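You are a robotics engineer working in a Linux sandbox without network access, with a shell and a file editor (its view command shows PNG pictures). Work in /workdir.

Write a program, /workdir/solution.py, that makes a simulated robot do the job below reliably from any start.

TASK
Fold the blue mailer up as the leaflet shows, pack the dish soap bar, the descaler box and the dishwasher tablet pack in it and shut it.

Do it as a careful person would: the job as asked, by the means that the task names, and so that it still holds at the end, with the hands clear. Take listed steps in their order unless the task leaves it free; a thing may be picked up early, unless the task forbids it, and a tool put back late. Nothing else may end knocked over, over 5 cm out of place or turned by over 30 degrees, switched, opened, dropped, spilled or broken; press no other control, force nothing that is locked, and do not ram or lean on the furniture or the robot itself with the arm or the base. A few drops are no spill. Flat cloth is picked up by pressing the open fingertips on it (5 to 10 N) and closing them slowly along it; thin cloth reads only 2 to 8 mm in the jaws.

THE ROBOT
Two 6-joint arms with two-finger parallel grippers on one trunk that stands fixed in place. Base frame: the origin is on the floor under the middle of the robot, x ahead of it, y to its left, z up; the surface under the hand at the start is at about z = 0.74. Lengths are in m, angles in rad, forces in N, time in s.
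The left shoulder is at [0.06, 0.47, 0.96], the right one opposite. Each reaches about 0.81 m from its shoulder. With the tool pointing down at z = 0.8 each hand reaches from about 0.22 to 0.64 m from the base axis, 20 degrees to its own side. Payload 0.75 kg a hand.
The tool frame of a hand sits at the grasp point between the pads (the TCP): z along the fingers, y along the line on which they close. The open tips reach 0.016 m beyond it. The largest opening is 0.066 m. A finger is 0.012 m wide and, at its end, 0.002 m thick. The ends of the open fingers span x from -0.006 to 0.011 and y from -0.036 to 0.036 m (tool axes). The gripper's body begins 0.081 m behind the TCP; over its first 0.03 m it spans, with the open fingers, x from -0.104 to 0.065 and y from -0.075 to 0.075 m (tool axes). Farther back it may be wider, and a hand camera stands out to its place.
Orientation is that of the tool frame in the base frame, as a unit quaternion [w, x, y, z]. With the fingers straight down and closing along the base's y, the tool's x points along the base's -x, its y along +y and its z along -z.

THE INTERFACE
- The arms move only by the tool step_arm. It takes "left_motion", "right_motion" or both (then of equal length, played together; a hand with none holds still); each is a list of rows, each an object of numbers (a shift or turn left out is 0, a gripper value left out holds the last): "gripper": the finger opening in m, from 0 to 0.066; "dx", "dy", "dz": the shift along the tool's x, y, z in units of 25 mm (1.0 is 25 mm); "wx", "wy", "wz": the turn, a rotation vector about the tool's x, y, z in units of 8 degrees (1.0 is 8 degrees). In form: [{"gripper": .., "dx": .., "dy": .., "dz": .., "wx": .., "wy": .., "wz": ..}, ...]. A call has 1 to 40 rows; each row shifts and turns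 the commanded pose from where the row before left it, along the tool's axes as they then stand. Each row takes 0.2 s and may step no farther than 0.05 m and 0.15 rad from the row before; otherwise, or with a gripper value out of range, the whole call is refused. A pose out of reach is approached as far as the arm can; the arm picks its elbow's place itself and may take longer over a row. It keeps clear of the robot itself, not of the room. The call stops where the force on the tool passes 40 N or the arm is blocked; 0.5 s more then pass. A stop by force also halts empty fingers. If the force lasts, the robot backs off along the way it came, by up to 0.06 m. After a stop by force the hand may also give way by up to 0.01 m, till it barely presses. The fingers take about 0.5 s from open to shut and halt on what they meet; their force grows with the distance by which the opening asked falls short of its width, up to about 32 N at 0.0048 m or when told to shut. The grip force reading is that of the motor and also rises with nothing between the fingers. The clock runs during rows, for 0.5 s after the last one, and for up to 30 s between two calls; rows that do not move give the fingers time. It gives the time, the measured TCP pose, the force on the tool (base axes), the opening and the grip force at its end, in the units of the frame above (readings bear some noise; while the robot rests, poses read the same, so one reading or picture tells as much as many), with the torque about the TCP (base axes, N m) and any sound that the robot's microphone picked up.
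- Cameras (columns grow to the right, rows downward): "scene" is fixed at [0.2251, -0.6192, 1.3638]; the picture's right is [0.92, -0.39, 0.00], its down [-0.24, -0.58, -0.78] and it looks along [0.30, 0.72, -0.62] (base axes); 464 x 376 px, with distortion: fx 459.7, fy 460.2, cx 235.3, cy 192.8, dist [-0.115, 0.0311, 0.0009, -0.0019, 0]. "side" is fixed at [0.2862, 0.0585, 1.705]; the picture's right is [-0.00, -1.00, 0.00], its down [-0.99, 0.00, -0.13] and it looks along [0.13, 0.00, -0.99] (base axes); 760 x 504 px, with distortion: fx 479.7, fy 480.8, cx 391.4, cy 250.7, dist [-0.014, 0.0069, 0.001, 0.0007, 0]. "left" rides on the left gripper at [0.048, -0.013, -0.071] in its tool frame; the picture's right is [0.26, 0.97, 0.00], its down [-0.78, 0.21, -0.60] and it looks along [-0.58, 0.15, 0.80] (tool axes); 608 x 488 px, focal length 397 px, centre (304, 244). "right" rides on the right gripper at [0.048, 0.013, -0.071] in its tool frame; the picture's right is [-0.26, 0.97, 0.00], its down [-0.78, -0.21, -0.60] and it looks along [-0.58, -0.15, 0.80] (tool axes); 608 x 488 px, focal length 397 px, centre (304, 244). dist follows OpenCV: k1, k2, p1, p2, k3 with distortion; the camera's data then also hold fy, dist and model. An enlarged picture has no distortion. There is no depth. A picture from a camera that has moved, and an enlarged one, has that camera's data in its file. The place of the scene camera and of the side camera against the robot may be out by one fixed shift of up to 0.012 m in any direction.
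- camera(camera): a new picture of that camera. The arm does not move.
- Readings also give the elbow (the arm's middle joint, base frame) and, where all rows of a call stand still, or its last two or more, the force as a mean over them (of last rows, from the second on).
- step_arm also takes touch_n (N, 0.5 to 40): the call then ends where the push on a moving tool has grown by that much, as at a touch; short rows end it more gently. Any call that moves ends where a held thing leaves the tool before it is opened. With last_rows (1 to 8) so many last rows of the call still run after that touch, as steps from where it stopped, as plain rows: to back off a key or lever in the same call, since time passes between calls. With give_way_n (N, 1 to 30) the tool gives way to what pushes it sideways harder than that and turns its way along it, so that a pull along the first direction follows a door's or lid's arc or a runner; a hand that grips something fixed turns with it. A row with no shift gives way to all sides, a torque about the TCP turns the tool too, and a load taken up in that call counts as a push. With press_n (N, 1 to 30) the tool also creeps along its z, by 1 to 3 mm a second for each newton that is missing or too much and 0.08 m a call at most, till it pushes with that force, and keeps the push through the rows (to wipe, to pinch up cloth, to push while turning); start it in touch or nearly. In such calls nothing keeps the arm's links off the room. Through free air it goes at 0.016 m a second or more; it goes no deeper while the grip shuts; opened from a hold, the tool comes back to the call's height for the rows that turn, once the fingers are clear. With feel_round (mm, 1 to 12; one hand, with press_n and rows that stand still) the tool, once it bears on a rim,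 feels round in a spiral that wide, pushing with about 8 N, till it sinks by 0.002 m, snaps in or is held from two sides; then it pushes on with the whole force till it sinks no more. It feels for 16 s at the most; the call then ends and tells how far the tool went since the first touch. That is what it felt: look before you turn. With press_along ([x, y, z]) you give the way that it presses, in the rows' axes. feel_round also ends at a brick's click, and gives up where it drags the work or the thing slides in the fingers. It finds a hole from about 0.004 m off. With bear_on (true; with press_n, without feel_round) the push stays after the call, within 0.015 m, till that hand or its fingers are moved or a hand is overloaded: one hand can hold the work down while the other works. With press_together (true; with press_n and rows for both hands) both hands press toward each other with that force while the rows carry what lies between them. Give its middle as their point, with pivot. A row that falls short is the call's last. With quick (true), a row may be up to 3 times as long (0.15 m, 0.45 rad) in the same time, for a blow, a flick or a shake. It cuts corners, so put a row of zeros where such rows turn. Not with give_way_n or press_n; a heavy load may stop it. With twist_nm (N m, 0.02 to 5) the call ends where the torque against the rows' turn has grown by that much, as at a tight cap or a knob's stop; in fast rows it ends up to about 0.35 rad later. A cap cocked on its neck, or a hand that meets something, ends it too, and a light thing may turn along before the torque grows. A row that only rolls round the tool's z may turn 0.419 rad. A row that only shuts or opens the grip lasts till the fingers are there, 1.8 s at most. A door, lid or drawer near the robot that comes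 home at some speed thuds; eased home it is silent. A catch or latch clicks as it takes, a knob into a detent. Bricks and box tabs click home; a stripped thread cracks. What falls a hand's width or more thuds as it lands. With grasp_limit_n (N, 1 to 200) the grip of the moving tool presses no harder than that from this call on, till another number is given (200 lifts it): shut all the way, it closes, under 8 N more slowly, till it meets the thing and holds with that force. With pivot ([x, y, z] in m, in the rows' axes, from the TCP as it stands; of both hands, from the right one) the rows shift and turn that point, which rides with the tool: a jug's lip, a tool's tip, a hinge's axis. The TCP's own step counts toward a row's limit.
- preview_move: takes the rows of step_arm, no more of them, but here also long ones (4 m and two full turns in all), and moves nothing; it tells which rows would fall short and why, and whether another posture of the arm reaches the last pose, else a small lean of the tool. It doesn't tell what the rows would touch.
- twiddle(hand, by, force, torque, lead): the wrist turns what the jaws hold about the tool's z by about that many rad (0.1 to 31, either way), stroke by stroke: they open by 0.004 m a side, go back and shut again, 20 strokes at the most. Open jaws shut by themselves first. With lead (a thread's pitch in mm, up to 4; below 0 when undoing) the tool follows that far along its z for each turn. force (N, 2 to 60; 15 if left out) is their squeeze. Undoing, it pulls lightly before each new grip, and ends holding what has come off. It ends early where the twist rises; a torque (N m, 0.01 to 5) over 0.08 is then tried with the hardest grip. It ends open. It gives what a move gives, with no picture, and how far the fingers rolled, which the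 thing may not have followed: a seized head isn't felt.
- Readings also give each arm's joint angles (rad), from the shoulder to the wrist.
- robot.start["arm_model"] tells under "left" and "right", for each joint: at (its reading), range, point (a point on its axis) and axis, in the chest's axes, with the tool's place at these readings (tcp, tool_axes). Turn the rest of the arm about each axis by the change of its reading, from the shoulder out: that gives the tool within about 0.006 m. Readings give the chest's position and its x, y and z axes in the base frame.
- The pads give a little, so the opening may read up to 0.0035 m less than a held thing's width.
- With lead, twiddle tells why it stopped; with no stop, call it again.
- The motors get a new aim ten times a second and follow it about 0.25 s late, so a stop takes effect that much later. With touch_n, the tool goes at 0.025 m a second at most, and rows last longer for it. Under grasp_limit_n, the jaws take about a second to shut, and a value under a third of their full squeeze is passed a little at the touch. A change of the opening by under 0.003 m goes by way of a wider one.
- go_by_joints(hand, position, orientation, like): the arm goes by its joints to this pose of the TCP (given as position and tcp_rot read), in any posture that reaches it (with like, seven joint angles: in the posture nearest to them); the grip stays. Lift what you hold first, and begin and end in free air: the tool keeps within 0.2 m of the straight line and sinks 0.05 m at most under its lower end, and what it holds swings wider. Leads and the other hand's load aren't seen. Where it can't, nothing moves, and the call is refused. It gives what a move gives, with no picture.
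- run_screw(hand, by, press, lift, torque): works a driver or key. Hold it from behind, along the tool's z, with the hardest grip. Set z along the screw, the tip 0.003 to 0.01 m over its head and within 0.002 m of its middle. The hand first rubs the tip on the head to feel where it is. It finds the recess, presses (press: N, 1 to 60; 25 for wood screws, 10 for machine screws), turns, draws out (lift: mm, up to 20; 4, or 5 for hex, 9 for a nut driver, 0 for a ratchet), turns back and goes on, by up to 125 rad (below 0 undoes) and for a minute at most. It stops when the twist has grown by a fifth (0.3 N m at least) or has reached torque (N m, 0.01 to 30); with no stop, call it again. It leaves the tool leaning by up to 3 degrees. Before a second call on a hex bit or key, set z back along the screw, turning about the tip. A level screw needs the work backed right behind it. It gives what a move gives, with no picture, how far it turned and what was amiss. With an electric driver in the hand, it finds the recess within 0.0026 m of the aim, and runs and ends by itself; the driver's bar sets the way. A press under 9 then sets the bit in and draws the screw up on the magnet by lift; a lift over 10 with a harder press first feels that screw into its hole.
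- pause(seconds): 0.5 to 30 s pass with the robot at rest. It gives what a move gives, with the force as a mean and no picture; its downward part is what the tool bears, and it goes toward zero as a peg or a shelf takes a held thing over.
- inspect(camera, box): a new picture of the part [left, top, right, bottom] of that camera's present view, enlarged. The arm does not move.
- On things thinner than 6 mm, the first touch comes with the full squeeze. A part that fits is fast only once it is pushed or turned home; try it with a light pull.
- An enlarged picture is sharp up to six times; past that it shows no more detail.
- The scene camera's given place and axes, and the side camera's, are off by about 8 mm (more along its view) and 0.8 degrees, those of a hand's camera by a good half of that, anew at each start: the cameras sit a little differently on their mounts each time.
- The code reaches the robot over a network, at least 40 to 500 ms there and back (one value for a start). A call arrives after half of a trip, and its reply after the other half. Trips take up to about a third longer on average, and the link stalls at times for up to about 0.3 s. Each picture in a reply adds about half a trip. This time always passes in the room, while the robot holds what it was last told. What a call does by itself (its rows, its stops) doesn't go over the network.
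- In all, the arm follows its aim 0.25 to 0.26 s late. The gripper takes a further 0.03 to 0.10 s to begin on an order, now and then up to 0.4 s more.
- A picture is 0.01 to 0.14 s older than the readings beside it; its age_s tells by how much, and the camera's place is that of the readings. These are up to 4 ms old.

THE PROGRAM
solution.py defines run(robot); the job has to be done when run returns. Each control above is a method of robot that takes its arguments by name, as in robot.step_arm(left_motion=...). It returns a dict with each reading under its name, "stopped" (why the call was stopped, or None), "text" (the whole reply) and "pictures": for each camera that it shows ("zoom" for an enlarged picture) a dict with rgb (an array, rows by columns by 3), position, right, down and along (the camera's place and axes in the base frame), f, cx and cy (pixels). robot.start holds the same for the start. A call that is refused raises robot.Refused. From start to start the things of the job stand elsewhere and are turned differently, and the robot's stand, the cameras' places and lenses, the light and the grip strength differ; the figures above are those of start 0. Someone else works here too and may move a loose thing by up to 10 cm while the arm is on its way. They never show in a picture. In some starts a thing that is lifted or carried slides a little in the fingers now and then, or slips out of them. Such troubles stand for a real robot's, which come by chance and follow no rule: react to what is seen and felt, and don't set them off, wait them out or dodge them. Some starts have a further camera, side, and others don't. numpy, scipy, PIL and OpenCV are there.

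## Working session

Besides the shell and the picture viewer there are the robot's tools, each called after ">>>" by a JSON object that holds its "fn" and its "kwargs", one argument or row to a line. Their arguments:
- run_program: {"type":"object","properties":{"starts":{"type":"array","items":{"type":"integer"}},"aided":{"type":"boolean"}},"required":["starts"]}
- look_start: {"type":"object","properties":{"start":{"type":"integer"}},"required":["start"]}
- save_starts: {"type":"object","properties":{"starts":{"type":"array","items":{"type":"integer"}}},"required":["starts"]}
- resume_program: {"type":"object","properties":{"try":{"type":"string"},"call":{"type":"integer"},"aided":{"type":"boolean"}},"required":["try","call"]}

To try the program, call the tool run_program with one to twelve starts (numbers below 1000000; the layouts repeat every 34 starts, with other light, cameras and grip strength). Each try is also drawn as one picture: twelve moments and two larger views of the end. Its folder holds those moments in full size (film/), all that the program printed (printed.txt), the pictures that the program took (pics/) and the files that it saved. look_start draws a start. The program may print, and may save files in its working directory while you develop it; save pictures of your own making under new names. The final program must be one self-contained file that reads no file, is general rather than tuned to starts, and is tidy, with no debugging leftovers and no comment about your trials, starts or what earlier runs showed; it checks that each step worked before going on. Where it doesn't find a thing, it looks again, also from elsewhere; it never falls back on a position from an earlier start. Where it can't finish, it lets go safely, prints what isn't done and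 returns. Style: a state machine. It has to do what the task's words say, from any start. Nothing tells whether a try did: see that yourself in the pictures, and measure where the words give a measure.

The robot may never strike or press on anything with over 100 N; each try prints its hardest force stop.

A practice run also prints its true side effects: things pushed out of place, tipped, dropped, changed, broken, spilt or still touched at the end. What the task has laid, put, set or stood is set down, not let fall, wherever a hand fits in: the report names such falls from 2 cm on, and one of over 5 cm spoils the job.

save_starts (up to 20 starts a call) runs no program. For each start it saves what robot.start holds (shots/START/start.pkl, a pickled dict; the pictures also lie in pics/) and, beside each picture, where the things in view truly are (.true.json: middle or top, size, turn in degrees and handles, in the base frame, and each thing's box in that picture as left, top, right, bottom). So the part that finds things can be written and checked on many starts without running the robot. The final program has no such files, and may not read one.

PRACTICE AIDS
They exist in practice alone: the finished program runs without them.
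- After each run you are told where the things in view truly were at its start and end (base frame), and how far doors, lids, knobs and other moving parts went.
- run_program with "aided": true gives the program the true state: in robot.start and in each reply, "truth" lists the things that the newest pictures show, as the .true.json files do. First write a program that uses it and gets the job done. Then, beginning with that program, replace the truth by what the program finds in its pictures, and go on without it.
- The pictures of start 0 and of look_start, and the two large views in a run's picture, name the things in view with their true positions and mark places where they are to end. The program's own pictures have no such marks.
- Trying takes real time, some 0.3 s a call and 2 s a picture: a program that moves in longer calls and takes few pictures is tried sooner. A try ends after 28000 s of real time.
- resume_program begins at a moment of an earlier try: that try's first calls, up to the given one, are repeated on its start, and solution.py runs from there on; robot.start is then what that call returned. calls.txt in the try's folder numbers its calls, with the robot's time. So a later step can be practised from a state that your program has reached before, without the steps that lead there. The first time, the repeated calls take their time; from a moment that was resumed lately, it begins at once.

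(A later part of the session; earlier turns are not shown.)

>>> {"fn": "run_program", "kwargs": {
  "starts": [0,1,6,10,12,21,22],
  "aided": true
}}

```text
start 0: the program ran to its end; ended at 1006 s after 618 calls; force stops 0; side effects: none; picture: runs/071_start0/film.png
truly, at the start (base frame, m): blue mailer middle [0.348, -0.039, 0.741], turned -71.0 degrees; dish soap bar middle [0.389, 0.256, 0.749], turned -152.0 degrees; blue mailer inside top [0.352, -0.038, 0.743], turned -71.0 degrees; descaler box middle [0.56, 0.254, 0.748], turned -131.0 degrees; dishwasher tablet pack middle [0.512, -0.218, 0.748], turned -144.0 degrees; blue mailer left back ear middle [0.386, 0.08, 0.741], turned to 0.0 degrees (shut 90.0, open 0.0); vent tube middle [0.422, 0.375, 0.8], turned -90.0 degrees; blue mailer left inner wall middle [0.287, 0.134, 0.741], turned to -0.0 degrees (shut 90.0, open 0.0); blue mailer left lid wing middle [0.459, 0.1, 0.741], turned to 0.0 degrees (shut 90.0, open 0.0); blue mailer left wall top middle [0.298, 0.102, 0.741], turned to -0.0 degrees (shut 90.0, open 0.0); blue mailer left outer wall middle [0.31, 0.069, 0.741], turned to -0.0 degrees (shut 90.0, open 0.0); vent tube middle [0.492, 0.375, 0.8], turned -90.0 degrees; blue mailer back wall middle [0.421, -0.014, 0.741], turned to -0.0 degrees (shut 90.0, open 0.0); blue mailer lid middle [0.492, 0.011, 0.741], turned to -0.0 degrees (shut 90.0, open 0.0); blue mailer left front ear middle [0.244, 0.03, 0.741], turned to -0.0 degrees (shut 90.0, open 0.0); blue mailer front wall middle [0.275, -0.065, 0.741], turned to 0.0 degrees (shut 90.0, open 0.0)
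truly, at the end (base frame, m): blue mailer middle [0.369, -0.029, 0.741], turned -86.0 degrees; dish soap bar middle [0.375, -0.027, 0.769], turned -175.0 degrees; blue mailer inside top [0.373, -0.029, 0.743], turned -86.0 degrees; descaler box middle [0.37, 0.002, 0.751], turned -178.0 degrees; dishwasher tablet pack middle [0.375, -0.053, 0.751], turned -176.0 degrees; vent tube middle [0.422, 0.375, 0.8], turned -90.0 degrees; vent tube middle [0.492, 0.375, 0.8], turned -90.0 degrees; vent tube middle [0.562, 0.375, 0.8], turned -90.0 degrees; bottle teat middle [0.402, 0.465, 0.758], turned -90.0 degrees; blue mailer right wall top middle [0.374, -0.109, 0.805], turned to 81.4 degrees (shut 90.0, open 0.0); bottle teat middle [0.487, 0.465, 0.758], turned -90.0 degrees; blue mailer right outer wall middle [0.375, -0.112, 0.773], turned to 89.6 degrees (shut 90.0, open 0.0); blue mailer right front ear middle [0.347, -0.111, 0.773], turned to 89.3 degrees (shut 90.0, open 0.0); blue mailer right inner wall middle [0.374, -0.105, 0.775], turned to 97.8 degrees (shut 90.0, open 0.0); blue mailer right lid wing middle [0.376, -0.097, 0.78], turned to 98.7 degrees (shut 90.0, open 0.0); blue mailer right back ear middle [0.4, -0.107, 0.771], turned to 89.4 degrees (shut 90.0, open 0.0)
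truly, parts that move: blue mailer left back ear turns from 90 (shut) to 0 (open) degrees: 0 at the start, -48.6 to 147.5 on the way, 89.4 at the end; blue mailer left inner wall turns from 90 (shut) to 0 (open) degrees: -0 at the start, -0 to 112.5 on the way, 98.3 at the end; blue mailer left lid wing turns from 90 (shut) to 0 (open) degrees: 0 at the start, -3 to 172 on the way, 98.9 at the end; blue mailer left wall top turns from 90 (shut) to 0 (open) degrees: -0 at the start, -0 to 98.8 on the way, 80.9 at the end; blue mailer left outer wall turns from 90 (shut) to 0 (open) degrees: -0 at the start, -0.2 to 90.4 on the way, 89.6 at the end; blue mailer back wall turns from 90 (shut) to 0 (open) degrees: -0 at the start, -0 to 155 on the way, 91.2 at the end; blue mailer lid turns from 90 (shut) to 0 (open) degrees: -0 at the start, -0.2 to 91.8 on the way, 91.5 at the end; blue mailer left front ear turns from 90 (shut) to 0 (open) degrees: -0 at the start, -61.3 to 135.5 on the way, 89.3 at the end
survey table #0   cal [3, 6, 1, 1] 349 -39 19 true 348 -39 19
lay blank straight #30      ok 352 8 1  
calibrate #95   cal [11, 14, 2, 2] 355 8 1 true 352 8 1
lift front wall #153      ok 352 9 1  fr48 rfe14
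lift back wall #187      ok 352 10 2  ba31 fr48 rbe14 rfe14
stand back wall up #225      ok 346 9 1  ba89 fr46 lbe-26 rfe14
stand front wall up #264      ok 349 10 2  ba89 fr89 lbe-26 lfe-30 rfe-30
fold right ears in #282      ok 372 20 0  ba78 fr88 lbe-26 lfe-28 rbe77 rfe76
raise right wall #328      ok 374 24 0  ba89 fr88 lbe-24 lfe-25 rfe82 rt26
lock right wall #345 <click>     ok 376 23 0  ba86 fr88 lbe-24 lfe-25 rfe89 ri99 rt80
fold left ears in #360      ok 367 -24 2 t1 ba86 fr88 lbe80 lfe73 rbe89 rfe89 ri99 ro90 rt80
raise left wall #406      ok 368 -25 2  ba86 fr89 lfe83 lt27 rbe89 rfe89 ri98 ro90 rt81
lock left wall #419 <click>     ok 372 -25 1  ba86 fr88 lfe89 li99 rbe89 rfe89 ri98 ro90 rt81
set box down #434 pack descaler box #434      ok 372 -25 1  ba86 fr88 lbe89 lfe89 li99 lo90 lt80 rt81
pack tablet pack #461      ok 372 -25 1  ba86 fr88 rbe89 rfe89 ri98 ro90 rt81
pack soap bar #484      ok 370 -25 3  ba86 fr88 lbe89 lfe89 li99 lo90 lt80 rt81
fold left wing #507      ok 368 -27 5  ba87 lfe89 lo90 lt80 lw99 li6 rbe89 ri98 ro90 rt81
fold right wing #537      ok 368 -27 5  ba87 lbe89 li99 lo90 lt80 lw99 li3 rfe89 ro90 rt81 rw99
shut lid #569      ok 369 -29 4  ba91 fr86 li92 rbe89 rfe89 ri98 ro90 rt81 rw99 tu88
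calls 618 time 1006.5

start 1: the program ran to its end; ended at 237 s after 130 calls; force stops 0; side effects: none; picture: runs/071_start1/film.png
truly, at the start (base frame, m): blue mailer middle [0.297, 0.082, 0.741], turned -118.0 degrees; dish soap bar middle [0.368, 0.366, 0.749], turned 89.0 degrees; blue mailer inside top [0.3, 0.081, 0.743], turned -118.0 degrees; descaler box middle [0.473, 0.339, 0.748], turned -22.0 degrees; dishwasher tablet pack middle [0.28, -0.183, 0.748], turned 65.0 degrees; vent tube middle [0.392, 0.475, 0.8], turned -90.0 degrees; vent tube middle [0.322, 0.475, 0.8], turned -90.0 degrees; vent tube middle [0.462, 0.475, 0.8], turned -90.0 degrees; blue mailer right outer wall middle [0.243, -0.019, 0.741], turned to -0.0 degrees (shut 90.0, open 0.0); blue mailer right back ear middle [0.317, -0.041, 0.741], turned to 0.0 degrees (shut 90.0, open 0.0); blue mailer right wall top middle [0.227, -0.05, 0.741], turned to -0.0 degrees (shut 90.0, open 0.0); blue mailer back wall middle [0.365, 0.046, 0.741], turned to -0.0 degrees (shut 90.0, open 0.0); blue mailer right front ear middle [0.184, 0.029, 0.741], turned to -0.0 degrees (shut 90.0, open 0.0); blue mailer right inner wall middle [0.211, -0.08, 0.741], turned to -0.0 degrees (shut 90.0, open 0.0); blue mailer right lid wing middle [0.387, -0.072, 0.741], turned to 0.0 degrees (shut 90.0, open 0.0); blue mailer front wall middle [0.229, 0.118, 0.741], turned to 0.0 degrees (shut 90.0, open 0.0)
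truly, at the end (base frame, m): blue mailer middle [0.369, -0.121, 0.742], turned -92.0 degrees; dish soap bar middle [0.368, 0.366, 0.749], turned 89.0 degrees; blue mailer inside top [0.373, -0.122, 0.743], turned -92.0 degrees; descaler box middle [0.473, 0.339, 0.748], turned -22.0 degrees; dishwasher tablet pack middle [0.616, -0.243, 0.748], turned -180.0 degrees; blue mailer right front ear middle [0.291, -0.219, 0.742], turned to 0.3 degrees (shut 90.0, open 0.0); blue mailer right outer wall middle [0.365, -0.236, 0.742], turned to 0.0 degrees (shut 90.0, open 0.0); blue mailer right wall top middle [0.364, -0.271, 0.742], turned to 0.9 degrees (shut 90.0, open 0.0); blue mailer right inner wall middle [0.363, -0.305, 0.742], turned to 0.0 degrees (shut 90.0, open 0.0); blue mailer front wall middle [0.292, -0.119, 0.742], turned to 0.2 degrees (shut 90.0, open 0.0); blue mailer right back ear middle [0.441, -0.223, 0.742], turned to 0.3 degrees (shut 90.0, open 0.0); blue mailer back wall middle [0.446, -0.124, 0.741], turned to -0.0 degrees (shut 90.0, open 0.0); blue mailer left front ear middle [0.296, -0.02, 0.742], turned to 0.4 degrees (shut 90.0, open 0.0); blue mailer right lid wing middle [0.518, -0.22, 0.742], turned to 0.1 degrees (shut 90.0, open 0.0); vent tube middle [0.392, 0.475, 0.8], turned -90.0 degrees; vent tube middle [0.322, 0.475, 0.8], turned -90.0 degrees
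truly, parts that move: blue mailer right outer wall turns from 90 (shut) to 0 (open) degrees: -0 at the start, -0.1 to -0 on the way, 0 at the end; blue mailer right back ear turns from 90 (shut) to 0 (open) degrees: 0 at the start, 0 to 0.3 on the way, 0.3 at the end; blue mailer right wall top turns from 90 (shut) to 0 (open) degrees: -0 at the start, -0 to 0.9 on the way, 0.9 at the end; blue mailer back wall turns from 90 (shut) to 0 (open) degrees: -0 at the start, -0 to 0.2 on the way, -0 at the end; blue mailer right front ear turns from 90 (shut) to 0 (open) degrees: -0 at the start, -0 to 0.3 on the way, 0.3 at the end; blue mailer right inner wall turns from 90 (shut) to 0 (open) degrees: -0 at the start, -0 to -0 on the way, 0 at the end; blue mailer right lid wing turns from 90 (shut) to 0 (open) degrees: 0 at the start, -0.2 to 0.1 on the way, 0.1 at the end; blue mailer front wall turns from 90 (shut) to 0 (open) degrees: 0 at the start, 0 to 0.2 on the way, 0.2 at the end
survey table #0   cal [4, 3, 1, 1] 294 84 -28 true 297 82 -28
lay blank straight #28      FAILED 362 -115 -5  
lay blank straight #67      FAILED 365 -124 0  
lay blank straight #93      FAILED 369 -121 -2  
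Not done: lay the blank straight, calibrate, lift the front wall, lift the back wall, stand the back wall up, stand the front wall up, fold the right ears in, raise the right wall, lock the right wall, fold the left ears in, raise the left wall, lock the left wall, set the box down, pack the descaler box, pack the tablet pack, pack the soap bar, fold the left wing, fold the right wing, shut the lid
calls 130 time 234.8

start 6: the program ran to its end; ended at 1418 s after 761 calls; force stops 0; side effects: none; picture: runs/071_start6/film.png
truly, at the start (base frame, m): blue mailer middle [0.365, -0.029, 0.741], turned -127.0 degrees; dish soap bar middle [0.316, 0.228, 0.749], turned 21.0 degrees; blue mailer inside top [0.368, -0.032, 0.743], turned -127.0 degrees; descaler box middle [0.515, 0.229, 0.748], turned -91.0 degrees; dishwasher tablet pack middle [0.52, -0.316, 0.748], turned -39.0 degrees; blue mailer left front ear middle [0.365, 0.096, 0.741], turned to -0.0 degrees (shut 90.0, open 0.0); blue mailer front wall middle [0.304, 0.017, 0.741], turned to 0.0 degrees (shut 90.0, open 0.0); blue mailer left outer wall middle [0.434, 0.063, 0.741], turned to -0.0 degrees (shut 90.0, open 0.0); blue mailer left wall top middle [0.455, 0.091, 0.741], turned to -0.0 degrees (shut 90.0, open 0.0); blue mailer left inner wall middle [0.476, 0.118, 0.741], turned to -0.0 degrees (shut 90.0, open 0.0); blue mailer left back ear middle [0.485, 0.005, 0.741], turned to 0.0 degrees (shut 90.0, open 0.0); vent tube middle [0.422, 0.375, 0.8], turned -90.0 degrees; blue mailer right front ear middle [0.245, -0.063, 0.741], turned to -0.0 degrees (shut 90.0, open 0.0); blue mailer back wall middle [0.427, -0.076, 0.741], turned to -0.0 degrees (shut 90.0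, open 0.0); blue mailer right outer wall middle [0.296, -0.121, 0.741], turned to -0.0 degrees (shut 90.0, open 0.0); blue mailer right wall top middle [0.275, -0.149, 0.741], turned to -0.0 degrees (shut 90.0, open 0.0)
truly, at the end (base frame, m): blue mailer middle [0.356, 0.022, 0.741], turned -85.0 degrees; dish soap bar middle [0.357, 0.025, 0.769], turned -174.0 degrees; blue mailer inside top [0.359, 0.022, 0.743], turned -85.0 degrees; descaler box middle [0.353, 0.055, 0.751], turned -176.0 degrees; dishwasher tablet pack middle [0.359, 0.001, 0.751], turned 6.0 degrees; blue mailer tuck flap middle [0.318, 0.018, 0.882], turned to -32.1 degrees (shut 90.0, open 0.0); blue mailer right lid wing middle [0.358, -0.046, 0.811], turned to 99.0 degrees (shut 90.0, open 0.0); blue mailer right wall top middle [0.363, -0.058, 0.805], turned to 81.7 degrees (shut 90.0, open 0.0); blue mailer right front ear middle [0.336, -0.06, 0.772], turned to 89.4 degrees (shut 90.0, open 0.0); blue mailer right outer wall middle [0.363, -0.061, 0.773], turned to 89.6 degrees (shut 90.0, open 0.0); blue mailer right inner wall middle [0.363, -0.054, 0.775], turned to 97.6 degrees (shut 90.0, open 0.0); blue mailer lid middle [0.364, 0.023, 0.83], turned to 53.1 degrees (shut 90.0, open 0.0); blue mailer right back ear middle [0.388, -0.055, 0.771], turned to 89.4 degrees (shut 90.0, open 0.0); blue mailer front wall middle [0.309, 0.018, 0.773], turned to 87.8 degrees (shut 90.0, open 0.0); blue mailer left lid wing middle [0.345, 0.09, 0.811], turned to 99.3 degrees (shut 90.0, open 0.0); blue mailer left wall top middle [0.348, 0.102, 0.805], turned to 85.7 degrees (shut 90.0, open 0.0)
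truly, parts that move: blue mailer left front ear turns from 90 (shut) to 0 (open) degrees: -0 at the start, -50.8 to 143.7 on the way, 89.4 at the end; blue mailer front wall turns from 90 (shut) to 0 (open) degrees: 0 at the start, 0 to 155.6 on the way, 87.8 at the end; blue mailer left outer wall turns from 90 (shut) to 0 (open) degrees: -0 at the start, -0.2 to 90.3 on the way, 89.6 at the end; blue mailer left wall top turns from 90 (shut) to 0 (open) degrees: -0 at the start, -0 to 99.2 on the way, 85.7 at the end; blue mailer left inner wall turns from 90 (shut) to 0 (open) degrees: -0 at the start, -0 to 109.9 on the way, 93.6 at the end; blue mailer left back ear turns from 90 (shut) to 0 (open) degrees: 0 at the start, -68 to 145.9 on the way, 89.4 at the end; blue mailer right front ear turns from 90 (shut) to 0 (open) degrees: -0 at the start, -50.8 to 132.2 on the way, 89.4 at the end; blue mailer back wall turns from 90 (shut) to 0 (open) degrees: -0 at the start, -0 to 160.9 on the way, 91.2 at the end
survey table #0   cal [3, 6, 0, 1] 363 -28 -37 true 365 -29 -37
lay blank straight #30      FAILED 375 4 -6  
lay blank straight #83      ok 368 7 -2  
calibrate #109   cal [11, 14, 2, 2] 367 8 -2 true 368 7 -2
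lift front wall #167      ok 368 8 -2  fr47 rfe14
lift back wall #203      ok 368 11 -1  ba30 fr47 rbe14 rfe14
stand back wall up #240      ok 329 4 -6  ba93 fr42 lbe-35 rbe-35 rfe11
stand front wall up #306      ok 351 11 -1  ba91 fr89 lbe-35 lfe-26 rfe-26
fold right ears in #365      ok 376 7 -1  ba84 fr88 lbe-35 lfe-26 rfe72
raise right wall #411      ok 379 8 -1  ba89 fr88 lbe-35 lfe-19 rfe80 rt26
lock right wall #428 <click>     ok 381 9 0  ba87 fr88 lbe-35 lfe-19 rfe89 ri99 rt81
fold left ears in #443      ok 369 -11 0 t1 ba87 fr89 lbe80 lfe79 rbe89 rfe89 ri98 ro90 rt81
raise left wall #489      ok 370 -15 1  ba87 fr88 lfe83 lt25 rbe89 rfe89 ri98 ro90 rt81
lock left wall #502 <click>     ok 371 -13 1 t1 ba87 fr88 lfe89 li98 rbe89 rfe89 ri98 ro90 rt81
set box down #517 pack descaler box #517      ok 371 -13 1  ba87 fr88 lbe89 lfe89 li98 lo90 lt81 rt81
pack tablet pack #544      ok 369 -12 0  ba87 fr88 rbe89 rfe89 ri98 ro90 rt81
pack soap bar #568      ok 368 -13 1  ba87 fr88 lbe89 lfe89 li98 lo90 lt81 rt81
fold left wing #591      ok 365 -16 2  ba87 lfe89 lo90 lt81 lw100 li4 rbe89 ri98 ro90 rt81
fold right wing #621      ok 363 -14 1  ba87 lbe89 li98 lo90 lt81 lw99 li3 rfe89 ri98 ro90 rt81 rw99
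shut lid #653    STOP 682 shut:1881 stopped in row 3 (right hand): the held thing left the tool; the comma
     FAILED 356 22 5  ba91 fr88 li53 rbe89 rfe89 ri98 ro90 rt82 rw99 tu-32
shut lid #706 shut the lid: the left hand did not get hold of the tuck flap
     FAILED 356 22 5  fr88 lbe89 lt86 lw99 li53 rbe89 rfe89 ri98 ro90 rt82 rw99 tu-32
shut lid #728 shut the lid: the left hand did not get hold of the tuck flap
     FAILED 356 22 5  fr88 lbe89 lt86 lw99 li53 rbe89 rfe89 ri98 ro90 rt82 rw99 tu-32
Not done: shut the lid
calls 761 time 1416.2

start 10: the program ran to its end; ended at 405 s after 267 calls; force stops 1, the hardest at 40 N; side effects: none; picture: runs/071_start10/film.png
truly, at the start (base frame, m): blue mailer middle [0.258, 0.016, 0.741], turned -100.0 degrees; dish soap bar middle [0.347, 0.318, 0.749], turned -43.0 degrees; blue mailer inside top [0.262, 0.016, 0.743], turned -100.0 degrees; descaler box middle [0.487, 0.207, 0.748], turned -115.0 degrees; dishwasher tablet pack middle [0.5, -0.214, 0.748], turned -12.0 degrees; vent tube middle [0.392, 0.425, 0.8], turned -90.0 degrees; blue mailer left inner wall middle [0.291, 0.197, 0.741], turned to -0.0 degrees (shut 90.0, open 0.0); vent tube middle [0.322, 0.425, 0.8], turned -90.0 degrees; blue mailer left wall top middle [0.285, 0.164, 0.741], turned to -0.0 degrees (shut 90.0, open 0.0); vent tube middle [0.462, 0.425, 0.8], turned -90.0 degrees; blue mailer left back ear middle [0.35, 0.101, 0.741], turned to 0.0 degrees (shut 90.0, open 0.0); blue mailer left outer wall middle [0.279, 0.129, 0.741], turned to -0.0 degrees (shut 90.0, open 0.0); blue mailer left lid wing middle [0.424, 0.083, 0.741], turned to 0.0 degrees (shut 90.0, open 0.0); blue mailer right back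 ear middle [0.315, -0.095, 0.741], turned to 0.0 degrees (shut 90.0, open 0.0); blue mailer right lid wing middle [0.391, -0.104, 0.741], turned to 0.0 degrees (shut 90.0, open 0.0); blue mailer back wall middle [0.334, 0.003, 0.741], turned to -0.0 degrees (shut 90.0, open 0.0)
truly, at the end (base frame, m): blue mailer middle [0.318, -0.004, 0.742], turned -71.0 degrees; dish soap bar middle [0.347, 0.318, 0.749], turned -43.0 degrees; blue mailer inside top [0.322, -0.003, 0.743], turned -71.0 degrees; descaler box middle [0.483, 0.288, 0.748], turned 173.0 degrees; dishwasher tablet pack middle [0.498, -0.282, 0.748], turned 0.0 degrees; blue mailer front wall middle [0.245, -0.028, 0.742], turned to -0.0 degrees (shut 90.0, open 0.0); blue mailer left front ear middle [0.215, 0.066, 0.742], turned to 0.1 degrees (shut 90.0, open 0.0); blue mailer left outer wall middle [0.281, 0.105, 0.742], turned to -0.0 degrees (shut 90.0, open 0.0); blue mailer right front ear middle [0.279, -0.122, 0.742], turned to -0.0 degrees (shut 90.0, open 0.0); blue mailer left wall top middle [0.27, 0.138, 0.742], turned to 0.9 degrees (shut 90.0, open 0.0); blue mailer back wall middle [0.391, 0.021, 0.742], turned to 0.0 degrees (shut 90.0, open 0.0); blue mailer right outer wall middle [0.355, -0.113, 0.742], turned to 0.0 degrees (shut 90.0, open 0.0); blue mailer left back ear middle [0.357, 0.115, 0.742], turned to 0.3 degrees (shut 90.0, open 0.0); blue mailer right wall top middle [0.366, -0.146, 0.742], turned to 1.0 degrees (shut 90.0, open 0.0); blue mailer left inner wall middle [0.259, 0.17, 0.742], turned to -0.0 degrees (shut 90.0, open 0.0); blue mailer right inner wall middle [0.377, -0.178, 0.742], turned to 0.0 degrees (shut 90.0, open 0.0)
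truly, parts that move: blue mailer left inner wall turns from 90 (shut) to 0 (open) degrees: -0 at the start, -0 to -0 on the way, -0 at the end; blue mailer left wall top turns from 90 (shut) to 0 (open) degrees: -0 at the start, -0 to 1 on the way, 0.9 at the end; blue mailer left back ear turns from 90 (shut) to 0 (open) degrees: 0 at the start, 0 to 0.3 on the way, 0.3 at the end; blue mailer left outer wall turns from 90 (shut) to 0 (open) degrees: -0 at the start, -0.1 to -0 on the way, -0 at the end; blue mailer left lid wing turns from 90 (shut) to 0 (open) degrees: 0 at the start, 0 to 0.2 on the way, 0.2 at the end; blue mailer right back ear turns from 90 (shut) to 0 (open) degrees: 0 at the start, 0 to 0.3 on the way, 0.3 at the end; blue mailer right lid wing turns from 90 (shut) to 0 (open) degrees: 0 at the start, -0.1 to 0.2 on the way, 0.2 at the end; blue mailer back wall turns from 90 (shut) to 0 (open) degrees: -0 at the start, -0 to -0 on the way, 0 at the end
survey table #0   cal [2, 2, 1, 1] 256 14 -10 true 258 16 -10
lay blank straight #30      ok 311 -11 17  
calibrate #84   cal [13, 14, 2, 2] 309 -13 16 true 311 -11 17
lift front wall #146 lift the front wall: no finger got under the right front ear
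     FAILED 310 -7 15  
lift front wall #192    STOP 233 get_under_ear:1535 stopped in row 4 (right hand): the force on the tool passed its limit 
lift the front wall: stopped in row 4 (right hand): the force on the tool passed its limit at 40 N
     FAILED 318 -4 19  
lift front wall #245    STOP 246 get_under_ear:1523 stopped in row 2 (left hand): the arm was blocked (arm near the robot'
lift the front wall: stopped in row 2 (left hand): the arm was blocked (arm near the robot's body); the commanded pose is now the measured one
     FAILED 318 -4 19  
Not done: lift the front wall, lift the back wall, stand the back wall up, stand the front wall up, fold the right ears in, raise the right wall, lock the right wall, fold the left ears in, raise the left wall, lock the left wall, set the box down, pack the descaler box, pack the tablet pack, pack the soap bar, fold the left wing, fold the right wing, shut the lid
calls 267 time 404.4

start 12: the program ran to its end; ended at 1317 s after 694 calls; force stops 0; side effects: none; picture: runs/071_start12/film.png
truly, at the start (base frame, m): blue mailer middle [0.27, -0.037, 0.741], turned -90.0 degrees; dish soap bar middle [0.407, 0.175, 0.749], turned 123.0 degrees; blue mailer inside top [0.274, -0.037, 0.743], turned -90.0 degrees; descaler box middle [0.278, 0.285, 0.748], turned 27.0 degrees; dishwasher tablet pack middle [0.544, -0.233, 0.748], turned -39.0 degrees; blue mailer right back ear middle [0.345, -0.137, 0.741], turned to 0.0 degrees (shut 90.0, open 0.0); blue mailer right lid wing middle [0.421, -0.133, 0.741], turned to 0.0 degrees (shut 90.0, open 0.0); vent tube middle [0.372, 0.325, 0.8], turned -90.0 degrees; vent tube middle [0.442, 0.325, 0.8], turned -90.0 degrees; blue mailer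 right wall top middle [0.269, -0.187, 0.741], turned to -0.0 degrees (shut 90.0, open 0.0); blue mailer right outer wall middle [0.269, -0.152, 0.741], turned to -0.0 degrees (shut 90.0, open 0.0); blue mailer right inner wall middle [0.269, -0.221, 0.741], turned to -0.0 degrees (shut 90.0, open 0.0); blue mailer back wall middle [0.348, -0.037, 0.741], turned to -0.0 degrees (shut 90.0, open 0.0); blue mailer lid middle [0.423, -0.038, 0.741], turned to -0.0 degrees (shut 90.0, open 0.0); vent tube middle [0.512, 0.325, 0.8], turned -90.0 degrees; blue mailer tuck flap middle [0.494, -0.039, 0.741], turned to -0.0 degrees (shut 90.0, open 0.0)
truly, at the end (base frame, m): blue mailer middle [0.35, -0.039, 0.741], turned -75.0 degrees; dish soap bar middle [0.349, -0.035, 0.769], turned 15.0 degrees; blue mailer inside top [0.354, -0.038, 0.743], turned -75.0 degrees; descaler box middle [0.343, -0.007, 0.751], turned -167.0 degrees; dishwasher tablet pack middle [0.359, -0.062, 0.751], turned 15.0 degrees; blue mailer left lid wing middle [0.374, 0.066, 0.847], turned to -0.8 degrees (shut 90.0, open 0.0); blue mailer right wall top middle [0.371, -0.116, 0.805], turned to 83.9 degrees (shut 90.0, open 0.0); blue mailer right lid wing middle [0.424, -0.117, 0.847], turned to -0.5 degrees (shut 90.0, open 0.0); blue mailer right front ear middle [0.345, -0.123, 0.772], turned to 89.3 degrees (shut 90.0, open 0.0); blue mailer right inner wall middle [0.37, -0.112, 0.775], turned to 95.4 degrees (shut 90.0, open 0.0); blue mailer right outer wall middle [0.372, -0.119, 0.773], turned to 89.5 degrees (shut 90.0, open 0.0); blue mailer tuck flap middle [0.402, -0.024, 0.92], turned to -1.0 degrees (shut 90.0, open 0.0); blue mailer front wall middle [0.304, -0.051,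 0.773], turned to 87.4 degrees (shut 90.0, open 0.0); blue mailer lid middle [0.399, -0.025, 0.848], turned to 1.0 degrees (shut 90.0, open 0.0); blue mailer left wall top middle [0.329, 0.039, 0.805], turned to 80.7 degrees (shut 90.0, open 0.0); vent tube middle [0.372, 0.325, 0.8], turned -90.0 degrees
truly, parts that move: blue mailer right back ear turns from 90 (shut) to 0 (open) degrees: 0 at the start, -64.2 to 142.6 on the way, 89.3 at the end; blue mailer right lid wing turns from 90 (shut) to 0 (open) degrees: 0 at the start, -1.4 to 0.1 on the way, -0.5 at the end; blue mailer right wall top turns from 90 (shut) to 0 (open) degrees: -0 at the start, -0.4 to 95.3 on the way, 83.9 at the end; blue mailer right outer wall turns from 90 (shut) to 0 (open) degrees: -0 at the start, -0.1 to 90.4 on the way, 89.5 at the end; blue mailer right inner wall turns from 90 (shut) to 0 (open) degrees: -0 at the start, -0.1 to 111.5 on the way, 95.4 at the end; blue mailer back wall turns from 90 (shut) to 0 (open) degrees: -0 at the start, -0 to 159.7 on the way, 86.7 at the end; blue mailer lid turns from 90 (shut) to 0 (open) degrees: -0 at the start, -0.1 to 7.2 on the way, 1 at the end; blue mailer tuck flap turns from 90 (shut) to 0 (open) degrees: -0 at the start, -1.3 to -0 on the way, -1 at the end
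survey table #0   cal [3, 5, 1, 1] 265 -35 -0 true 270 -37 0
lay blank straight #30      ok 346 3 8  
calibrate #82   cal [9, 14, 2, 2] 340 6 9 true 346 3 8
lift front wall #136      ok 346 5 8  fr48 rfe15
lift back wall #170      ok 344 7 8  ba30 fr48 rbe16 rfe15
stand back wall up #207      ok 336 3 -2  ba93 fr43 lbe-35 rbe-35 rfe11
stand front wall up #272      ok 396 -77 4  ba87 fr88 lbe-34 lfe-22 rfe-22
fold right ears in #330      ok 379 9 -1  ba79 fr87 lbe-34 lfe-21 rbe78 rfe76
raise right wall #376      ok 382 9 -1  ba92 fr87 lbe-34 lfe-20 rfe81 rt26
lock right wall #393 <click>     ok 386 10 0  ba84 fr86 lbe-34 lfe-17 rfe89 ri99 rt80
fold left ears in #408      ok 372 -90 0  ba84 fr87 lbe78 lfe73 rbe89 rfe89 ri99 ro90 rt80
raise left wall #454      ok 373 -90 0  ba84 fr88 lfe82 lt27 rbe89 rfe89 ri98 ro90 rt81
lock left wall #467 <click>     ok 376 -90 -1  ba84 fr87 lfe89 li99 rbe89 rfe89 ri98 ro90 rt81
set box down #481      ok 356 -30 10  ba84 fr88 lfe89 li99 rbe89 rfe89 ri98 ro90 rt81
pack descaler box #491      ok 359 -32 11  ba84 fr88 lbe89 lfe89 li99 lo90 lt81
pack tablet pack #539      ok 358 -31 10  fr88 rbe89 rfe89 ri95 ro90 rt84
pack soap bar #563      ok 354 -31 12  ba84 fr88 lbe89 lfe89 li99 lo90 lt81 rt84
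fold left wing #587 fold the left wing: the left arm cannot reach [344.  34. 118.]
     FAILED 353 -33 13  lbe89 li99 lo90 lt81 rbe89 rfe89 ri95 ro90 rt84
fold left wing #619 fold the left wing: the left arm cannot reach [333.  38. 118.]
     FAILED 351 -36 14  lbe89 li99 lo90 lt81 rbe89 rfe89 ri95 ro90 rt84
fold left wing #651 fold the left wing: the left arm cannot reach [326.  44. 118.]
     FAILED 350 -39 15  lbe89 li98 lo90 lt81 rbe89 rfe89 ri95 ro90 rt84
Not done: fold the left wing, fold the right wing, shut the lid
calls 694 time 1315.1

start 21: the program ran to its end; ended at 1046 s after 668 calls; force stops 0; side effects: none; picture: runs/071_start21/film.png
truly, at the start (base frame, m): blue mailer middle [0.367, 0.008, 0.741], turned -118.0 degrees; dish soap bar middle [0.337, 0.281, 0.749], turned 41.0 degrees; blue mailer inside top [0.37, 0.006, 0.743], turned -118.0 degrees; descaler box middle [0.596, 0.146, 0.748], turned 53.0 degrees; dishwasher tablet pack middle [0.356, -0.287, 0.748], turned 165.0 degrees; blue mailer left front ear middle [0.347, 0.131, 0.741], turned to -0.0 degrees (shut 90.0, open 0.0); blue mailer left wall top middle [0.437, 0.14, 0.741], turned to -0.0 degrees (shut 90.0, open 0.0); blue mailer left inner wall middle [0.453, 0.17, 0.741], turned to -0.0 degrees (shut 90.0, open 0.0); blue mailer left outer wall middle [0.42, 0.11, 0.741], turned to -0.0 degrees (shut 90.0, open 0.0); blue mailer front wall middle [0.299, 0.044, 0.741], turned to 0.0 degrees (shut 90.0, open 0.0); blue mailer left back ear middle [0.48, 0.061, 0.741], turned to 0.0 degrees (shut 90.0, open 0.0); vent tube middle [0.422, 0.425, 0.8], turned -90.0 degrees; vent tube middle [0.492, 0.425, 0.8], turned -90.0 degrees; blue mailer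 back wall middle [0.435, -0.028, 0.741], turned to -0.0 degrees (shut 90.0, open 0.0); blue mailer right wall top middle [0.297, -0.125, 0.741], turned to -0.0 degrees (shut 90.0, open 0.0); blue mailer right outer wall middle [0.313, -0.094, 0.741], turned to -0.0 degrees (shut 90.0, open 0.0)
truly, at the end (base frame, m): blue mailer middle [0.362, -0.004, 0.741], turned -84.0 degrees; dish soap bar middle [0.366, -0.002, 0.769], turned 6.0 degrees; blue mailer inside top [0.366, -0.003, 0.743], turned -84.0 degrees; descaler box middle [0.364, 0.036, 0.751], turned 0.0 degrees; dishwasher tablet pack middle [0.367, -0.024, 0.751], turned -177.0 degrees; blue mailer tuck flap middle [0.321, -0.008, 0.88], turned to -22.1 degrees (shut 90.0, open 0.0); blue mailer right lid wing middle [0.365, -0.072, 0.812], turned to 98.6 degrees (shut 90.0, open 0.0); blue mailer right wall top middle [0.371, -0.083, 0.805], turned to 81.6 degrees (shut 90.0, open 0.0); blue mailer right front ear middle [0.343, -0.086, 0.772], turned to 89.4 degrees (shut 90.0, open 0.0); blue mailer right outer wall middle [0.371, -0.087, 0.773], turned to 89.6 degrees (shut 90.0, open 0.0); blue mailer right inner wall middle [0.37, -0.08, 0.775], turned to 97.7 degrees (shut 90.0, open 0.0); blue mailer lid middle [0.371, -0.003, 0.83], turned to 52.8 degrees (shut 90.0, open 0.0); blue mailer right back ear middle [0.396, -0.081, 0.771], turned to 89.4 degrees (shut 90.0, open 0.0); blue mailer front wall middle [0.315, -0.009, 0.773], turned to 87.2 degrees (shut 90.0, open 0.0); blue mailer left lid wing middle [0.351, 0.064, 0.812], turned to 97.5 degrees (shut 90.0, open 0.0); blue mailer left wall top middle [0.354, 0.076, 0.805], turned to 81.7 degrees (shut 90.0, open 0.0)
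truly, parts that move: blue mailer left front ear turns from 90 (shut) to 0 (open) degrees: -0 at the start, -53.4 to 136.9 on the way, 89.4 at the end; blue mailer left wall top turns from 90 (shut) to 0 (open) degrees: -0 at the start, -0 to 98.8 on the way, 81.7 at the end; blue mailer left inner wall turns from 90 (shut) to 0 (open) degrees: -0 at the start, -0 to 112.6 on the way, 97.6 at the end; blue mailer left outer wall turns from 90 (shut) to 0 (open) degrees: -0 at the start, -0.3 to 90.3 on the way, 89.6 at the end; blue mailer front wall turns from 90 (shut) to 0 (open) degrees: 0 at the start, 0 to 156.5 on the way, 87.2 at the end; blue mailer left back ear turns from 90 (shut) to 0 (open) degrees: 0 at the start, -50.5 to 144.4 on the way, 89.4 at the end; blue mailer back wall turns from 90 (shut) to 0 (open) degrees: -0 at the start, -0 to 155.6 on the way, 91.2 at the end; blue mailer right wall top turns from 90 (shut) to 0 (open) degrees: -0 at the start, -0 to 98.7 on the way, 81.6 at the end
survey table #0   cal [4, 5, 1, 1] 369 6 -28 true 367 8 -28
lay blank straight #30      FAILED 359 0 -5  
lay blank straight #55      ok 355 0 -1  
calibrate #80   cal [13, 14, 2, 2] 357 -1 -1 true 355 0 -1
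lift front wall #142      ok 356 0 -1  fr47 rfe13
lift back wall #177      ok 357 0 0  ba32 fr47 rbe14 rfe13
stand back wall up #215      ok 347 -5 -4  ba89 fr47 lbe-27 rbe-27 rfe13
stand front wall up #254      ok 356 -3 0  ba88 fr88 lbe-27 lfe-26 rfe-26
fold right ears in #272      ok 369 13 -2  ba79 fr88 lbe-27 lfe-26 rbe76 rfe75
raise right wall #317      ok 372 14 -1  ba89 fr87 lbe-26 lfe-23 rfe80 rt26
lock right wall #334 <click>     ok 373 13 -1  ba86 fr87 lbe-26 lfe-23 rfe89 ri98 rt81
fold left ears in #349      ok 370 -22 1 t1 ba86 fr88 lfe74 rbe89 rfe89 ri98 ro90 rt81
raise left wall #395      ok 368 -23 1  ba86 fr88 lfe83 lt26 rbe89 rfe89 ri98 ro90 rt81
lock left wall #408 <click>     ok 370 -23 1  ba86 fr88 lfe89 li98 rbe89 rfe89 ri98 ro90 rt81
set box down #423 pack descaler box #423      ok 370 -22 1  ba86 fr88 lbe89 lfe89 li98 lo90 lt81 rt81
pack tablet pack #458      ok 369 -20 0  ba86 fr88 rbe89 rfe89 ri98 ro90 rt81
pack soap bar #481      ok 365 -22 2  ba86 fr88 lbe89 lfe89 li98 lo90 lt81 rt81
fold left wing #503      ok 363 -25 2  ba86 lbe89 lfe89 li98 lo90 lt81 lw99 li5 rbe89 ri98 ro90 rt81
fold right wing #533      ok 361 -23 2  ba86 lbe89 li98 lo90 lt81 lw99 li4 rfe89 ro90 rt81 rw99
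shut lid #565      FAILED 362 -4 6  ba91 fr87 li53 rbe89 rfe89 ri98 ro90 rt82 rw99 tu-22
shut lid #614 shut the lid: the left hand did not get hold of the tuck flap
     FAILED 362 -4 6  fr87 lbe89 lt82 lw98 li53 rbe89 rfe89 ri98 ro90 rt82 rw99 tu-22
shut lid #635 shut the lid: the left hand did not get hold of the tuck flap
     FAILED 362 -4 6  fr87 lbe89 lt82 lw98 li53 rbe89 rfe89 ri98 ro90 rt82 rw99 tu-22
Not done: shut the lid
calls 668 time 1045.4

start 22: the program ran to its end; ended at 1132 s after 718 calls; force stops 0; side effects: none; picture: runs/071_start22/film.png
truly, at the start (base frame, m): blue mailer middle [0.305, 0.025, 0.741], turned -91.0 degrees; dish soap bar middle [0.287, 0.337, 0.749], turned -31.0 degrees; blue mailer inside top [0.309, 0.025, 0.743], turned -91.0 degrees; descaler box middle [0.521, 0.192, 0.748], turned -110.0 degrees; dishwasher tablet pack middle [0.476, -0.189, 0.748], turned -54.0 degrees; vent tube middle [0.442, 0.425, 0.8], turned -90.0 degrees; vent tube middle [0.372, 0.425, 0.8], turned -90.0 degrees; vent tube middle [0.512, 0.425, 0.8], turned -90.0 degrees; blue mailer right wall top middle [0.303, -0.125, 0.741], turned to -0.0 degrees (shut 90.0, open 0.0); blue mailer right outer wall middle [0.304, -0.09, 0.741], turned to -0.0 degrees (shut 90.0, open 0.0); blue mailer right back ear middle [0.379, -0.075, 0.741], turned to 0.0 degrees (shut 90.0, open 0.0); blue mailer right inner wall middle [0.303, -0.159, 0.741], turned to -0.0 degrees (shut 90.0, open 0.0); blue mailer right front ear middle [0.229, -0.074, 0.741], turned to -0.0 degrees (shut 90.0, open 0.0); blue mailer right lid wing middle [0.456, -0.071, 0.741], turned to 0.0 degrees (shut 90.0, open 0.0); blue mailer back wall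 middle [0.382, 0.024, 0.741], turned to -0.0 degrees (shut 90.0, open 0.0); blue mailer front wall middle [0.228, 0.026, 0.741], turned to 0.0 degrees (shut 90.0, open 0.0)
truly, at the end (base frame, m): blue mailer middle [0.37, 0.035, 0.741], turned -76.0 degrees; dish soap bar middle [0.374, 0.036, 0.769], turned -166.0 degrees; blue mailer inside top [0.374, 0.036, 0.743], turned -76.0 degrees; descaler box middle [0.367, 0.065, 0.751], turned -167.0 degrees; dishwasher tablet pack middle [0.379, 0.013, 0.751], turned 13.0 degrees; blue mailer tuck flap middle [0.335, 0.027, 0.884], turned to -28.7 degrees (shut 90.0, open 0.0); blue mailer right lid wing middle [0.383, -0.032, 0.813], turned to 98.5 degrees (shut 90.0, open 0.0); blue mailer right wall top middle [0.39, -0.042, 0.805], turned to 80.9 degrees (shut 90.0, open 0.0); blue mailer right front ear middle [0.362, -0.049, 0.773], turned to 89.3 degrees (shut 90.0, open 0.0); blue mailer right inner wall middle [0.389, -0.039, 0.775], turned to 98.3 degrees (shut 90.0, open 0.0); blue mailer right outer wall middle [0.391, -0.046, 0.773], turned to 89.6 degrees (shut 90.0, open 0.0); blue mailer lid middle [0.379, 0.038, 0.831], turned to 50.9 degrees (shut 90.0, open 0.0); blue mailer front wall middle [0.324, 0.024, 0.773], turned to 85.5 degrees (shut 90.0, open 0.0); blue mailer right back ear middle [0.414, -0.036, 0.771], turned to 89.4 degrees (shut 90.0, open 0.0); blue mailer left lid wing middle [0.35, 0.101, 0.813], turned to 98.7 degrees (shut 90.0, open 0.0); blue mailer left wall top middle [0.351, 0.113, 0.805], turned to 84.4 degrees (shut 90.0, open 0.0)
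truly, parts that move: blue mailer right wall top turns from 90 (shut) to 0 (open) degrees: -0 at the start, -0 to 94.8 on the way, 80.9 at the end; blue mailer right outer wall turns from 90 (shut) to 0 (open) degrees: -0 at the start, -0.1 to 90.4 on the way, 89.6 at the end; blue mailer right back ear turns from 90 (shut) to 0 (open) degrees: 0 at the start, -43.4 to 141.8 on the way, 89.4 at the end; blue mailer right inner wall turns from 90 (shut) to 0 (open) degrees: -0 at the start, -0 to 111.3 on the way, 98.3 at the end; blue mailer right front ear turns from 90 (shut) to 0 (open) degrees: -0 at the start, -48.2 to 134 on the way, 89.3 at the end; blue mailer right lid wing turns from 90 (shut) to 0 (open) degrees: 0 at the start, 0 to 172 on the way, 98.5 at the end; blue mailer back wall turns from 90 (shut) to 0 (open) degrees: -0 at the start, -0 to 153.4 on the way, 91.2 at the end; blue mailer front wall turns from 90 (shut) to 0 (open) degrees: 0 at the start, 0 to 154.9 on the way, 85.5 at the end
survey table #0   cal [4, 3, 1, 1] 303 26 -1 true 305 25 -1
lay blank straight #30      ok 344 8 8  
calibrate #80   cal [13, 14, 2, 2] 343 8 8 true 344 8 8
lift front wall #142      ok 346 8 9  fr46 rfe15
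lift back wall #178      ok 346 10 9  ba31 fr46 rbe18 rfe15
stand back wall up #215      ok 336 3 -3  ba88 fr46 lbe-21 rbe-21 rfe14
stand front wall up #280      ok 354 11 1  ba86 fr87 lbe-21 lfe-23 rfe-23
fold right ears in #337      ok 377 -2 0  ba77 fr87 lbe-21 lfe-21 rbe76 rfe72
raise right wall #383      ok 380 1 0  ba88 fr87 lbe-21 lfe-20 rfe79 rt25
lock right wall #400 <click>     ok 383 1 1  ba84 fr86 lbe-21 lfe-20 rfe89 ri99 rt80
fold left ears in #415      ok 384 1 2 t2 ba84 fr86 lfe73 rbe89 rfe89 ri99 ro90 rt80
raise left wall #451      ok 382 1 3  ba84 fr86 lfe80 lt26 rbe89 rfe89 ri99 ro90 rt80
lock left wall #464 <click>     ok 384 2 2  ba84 fr86 lfe89 li98 rbe89 rfe89 ri99 ro90 rt80
set box down #479 pack descaler box #479      ok 385 1 3  ba84 fr86 lbe89 lfe89 li98 lo90 lt82 rt81
pack tablet pack #506      ok 385 1 3  ba84 fr86 rbe89 rfe89 ri98 ro90 rt81
pack soap bar #530      ok 383 1 5  ba84 fr86 lbe89 lfe89 li98 lo90 lt82 rt81
fold left wing #553      ok 381 -2 6  ba85 lbe89 lfe89 li98 lo90 lt82 lw99 li6 rbe89 ri98 ro90 rt81
fold right wing #583      ok 380 0 6  ba86 lbe89 li98 lo90 lt82 lw99 li6 rfe89 ri98 ro90 rt81 rw99
shut lid #615      FAILED 370 35 14  ba91 fr86 lw99 li51 rbe89 rfe89 ri98 ro90 rt81 rw98 tu-29
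shut lid #664 shut the lid: the left hand did not get hold of the tuck flap
     FAILED 370 35 14  fr86 lbe89 lt84 lw99 li51 rbe89 rfe89 ri98 ro90 rt81 rw98 tu-29
shut lid #685 shut the lid: the left hand did not get hold of the tuck flap
     FAILED 370 35 14  fr86 lbe89 lt84 lw99 li51 rbe89 rfe89 ri98 ro90 rt81 rw98 tu-29
Not done: shut the lid
calls 718 time 1131.8
```

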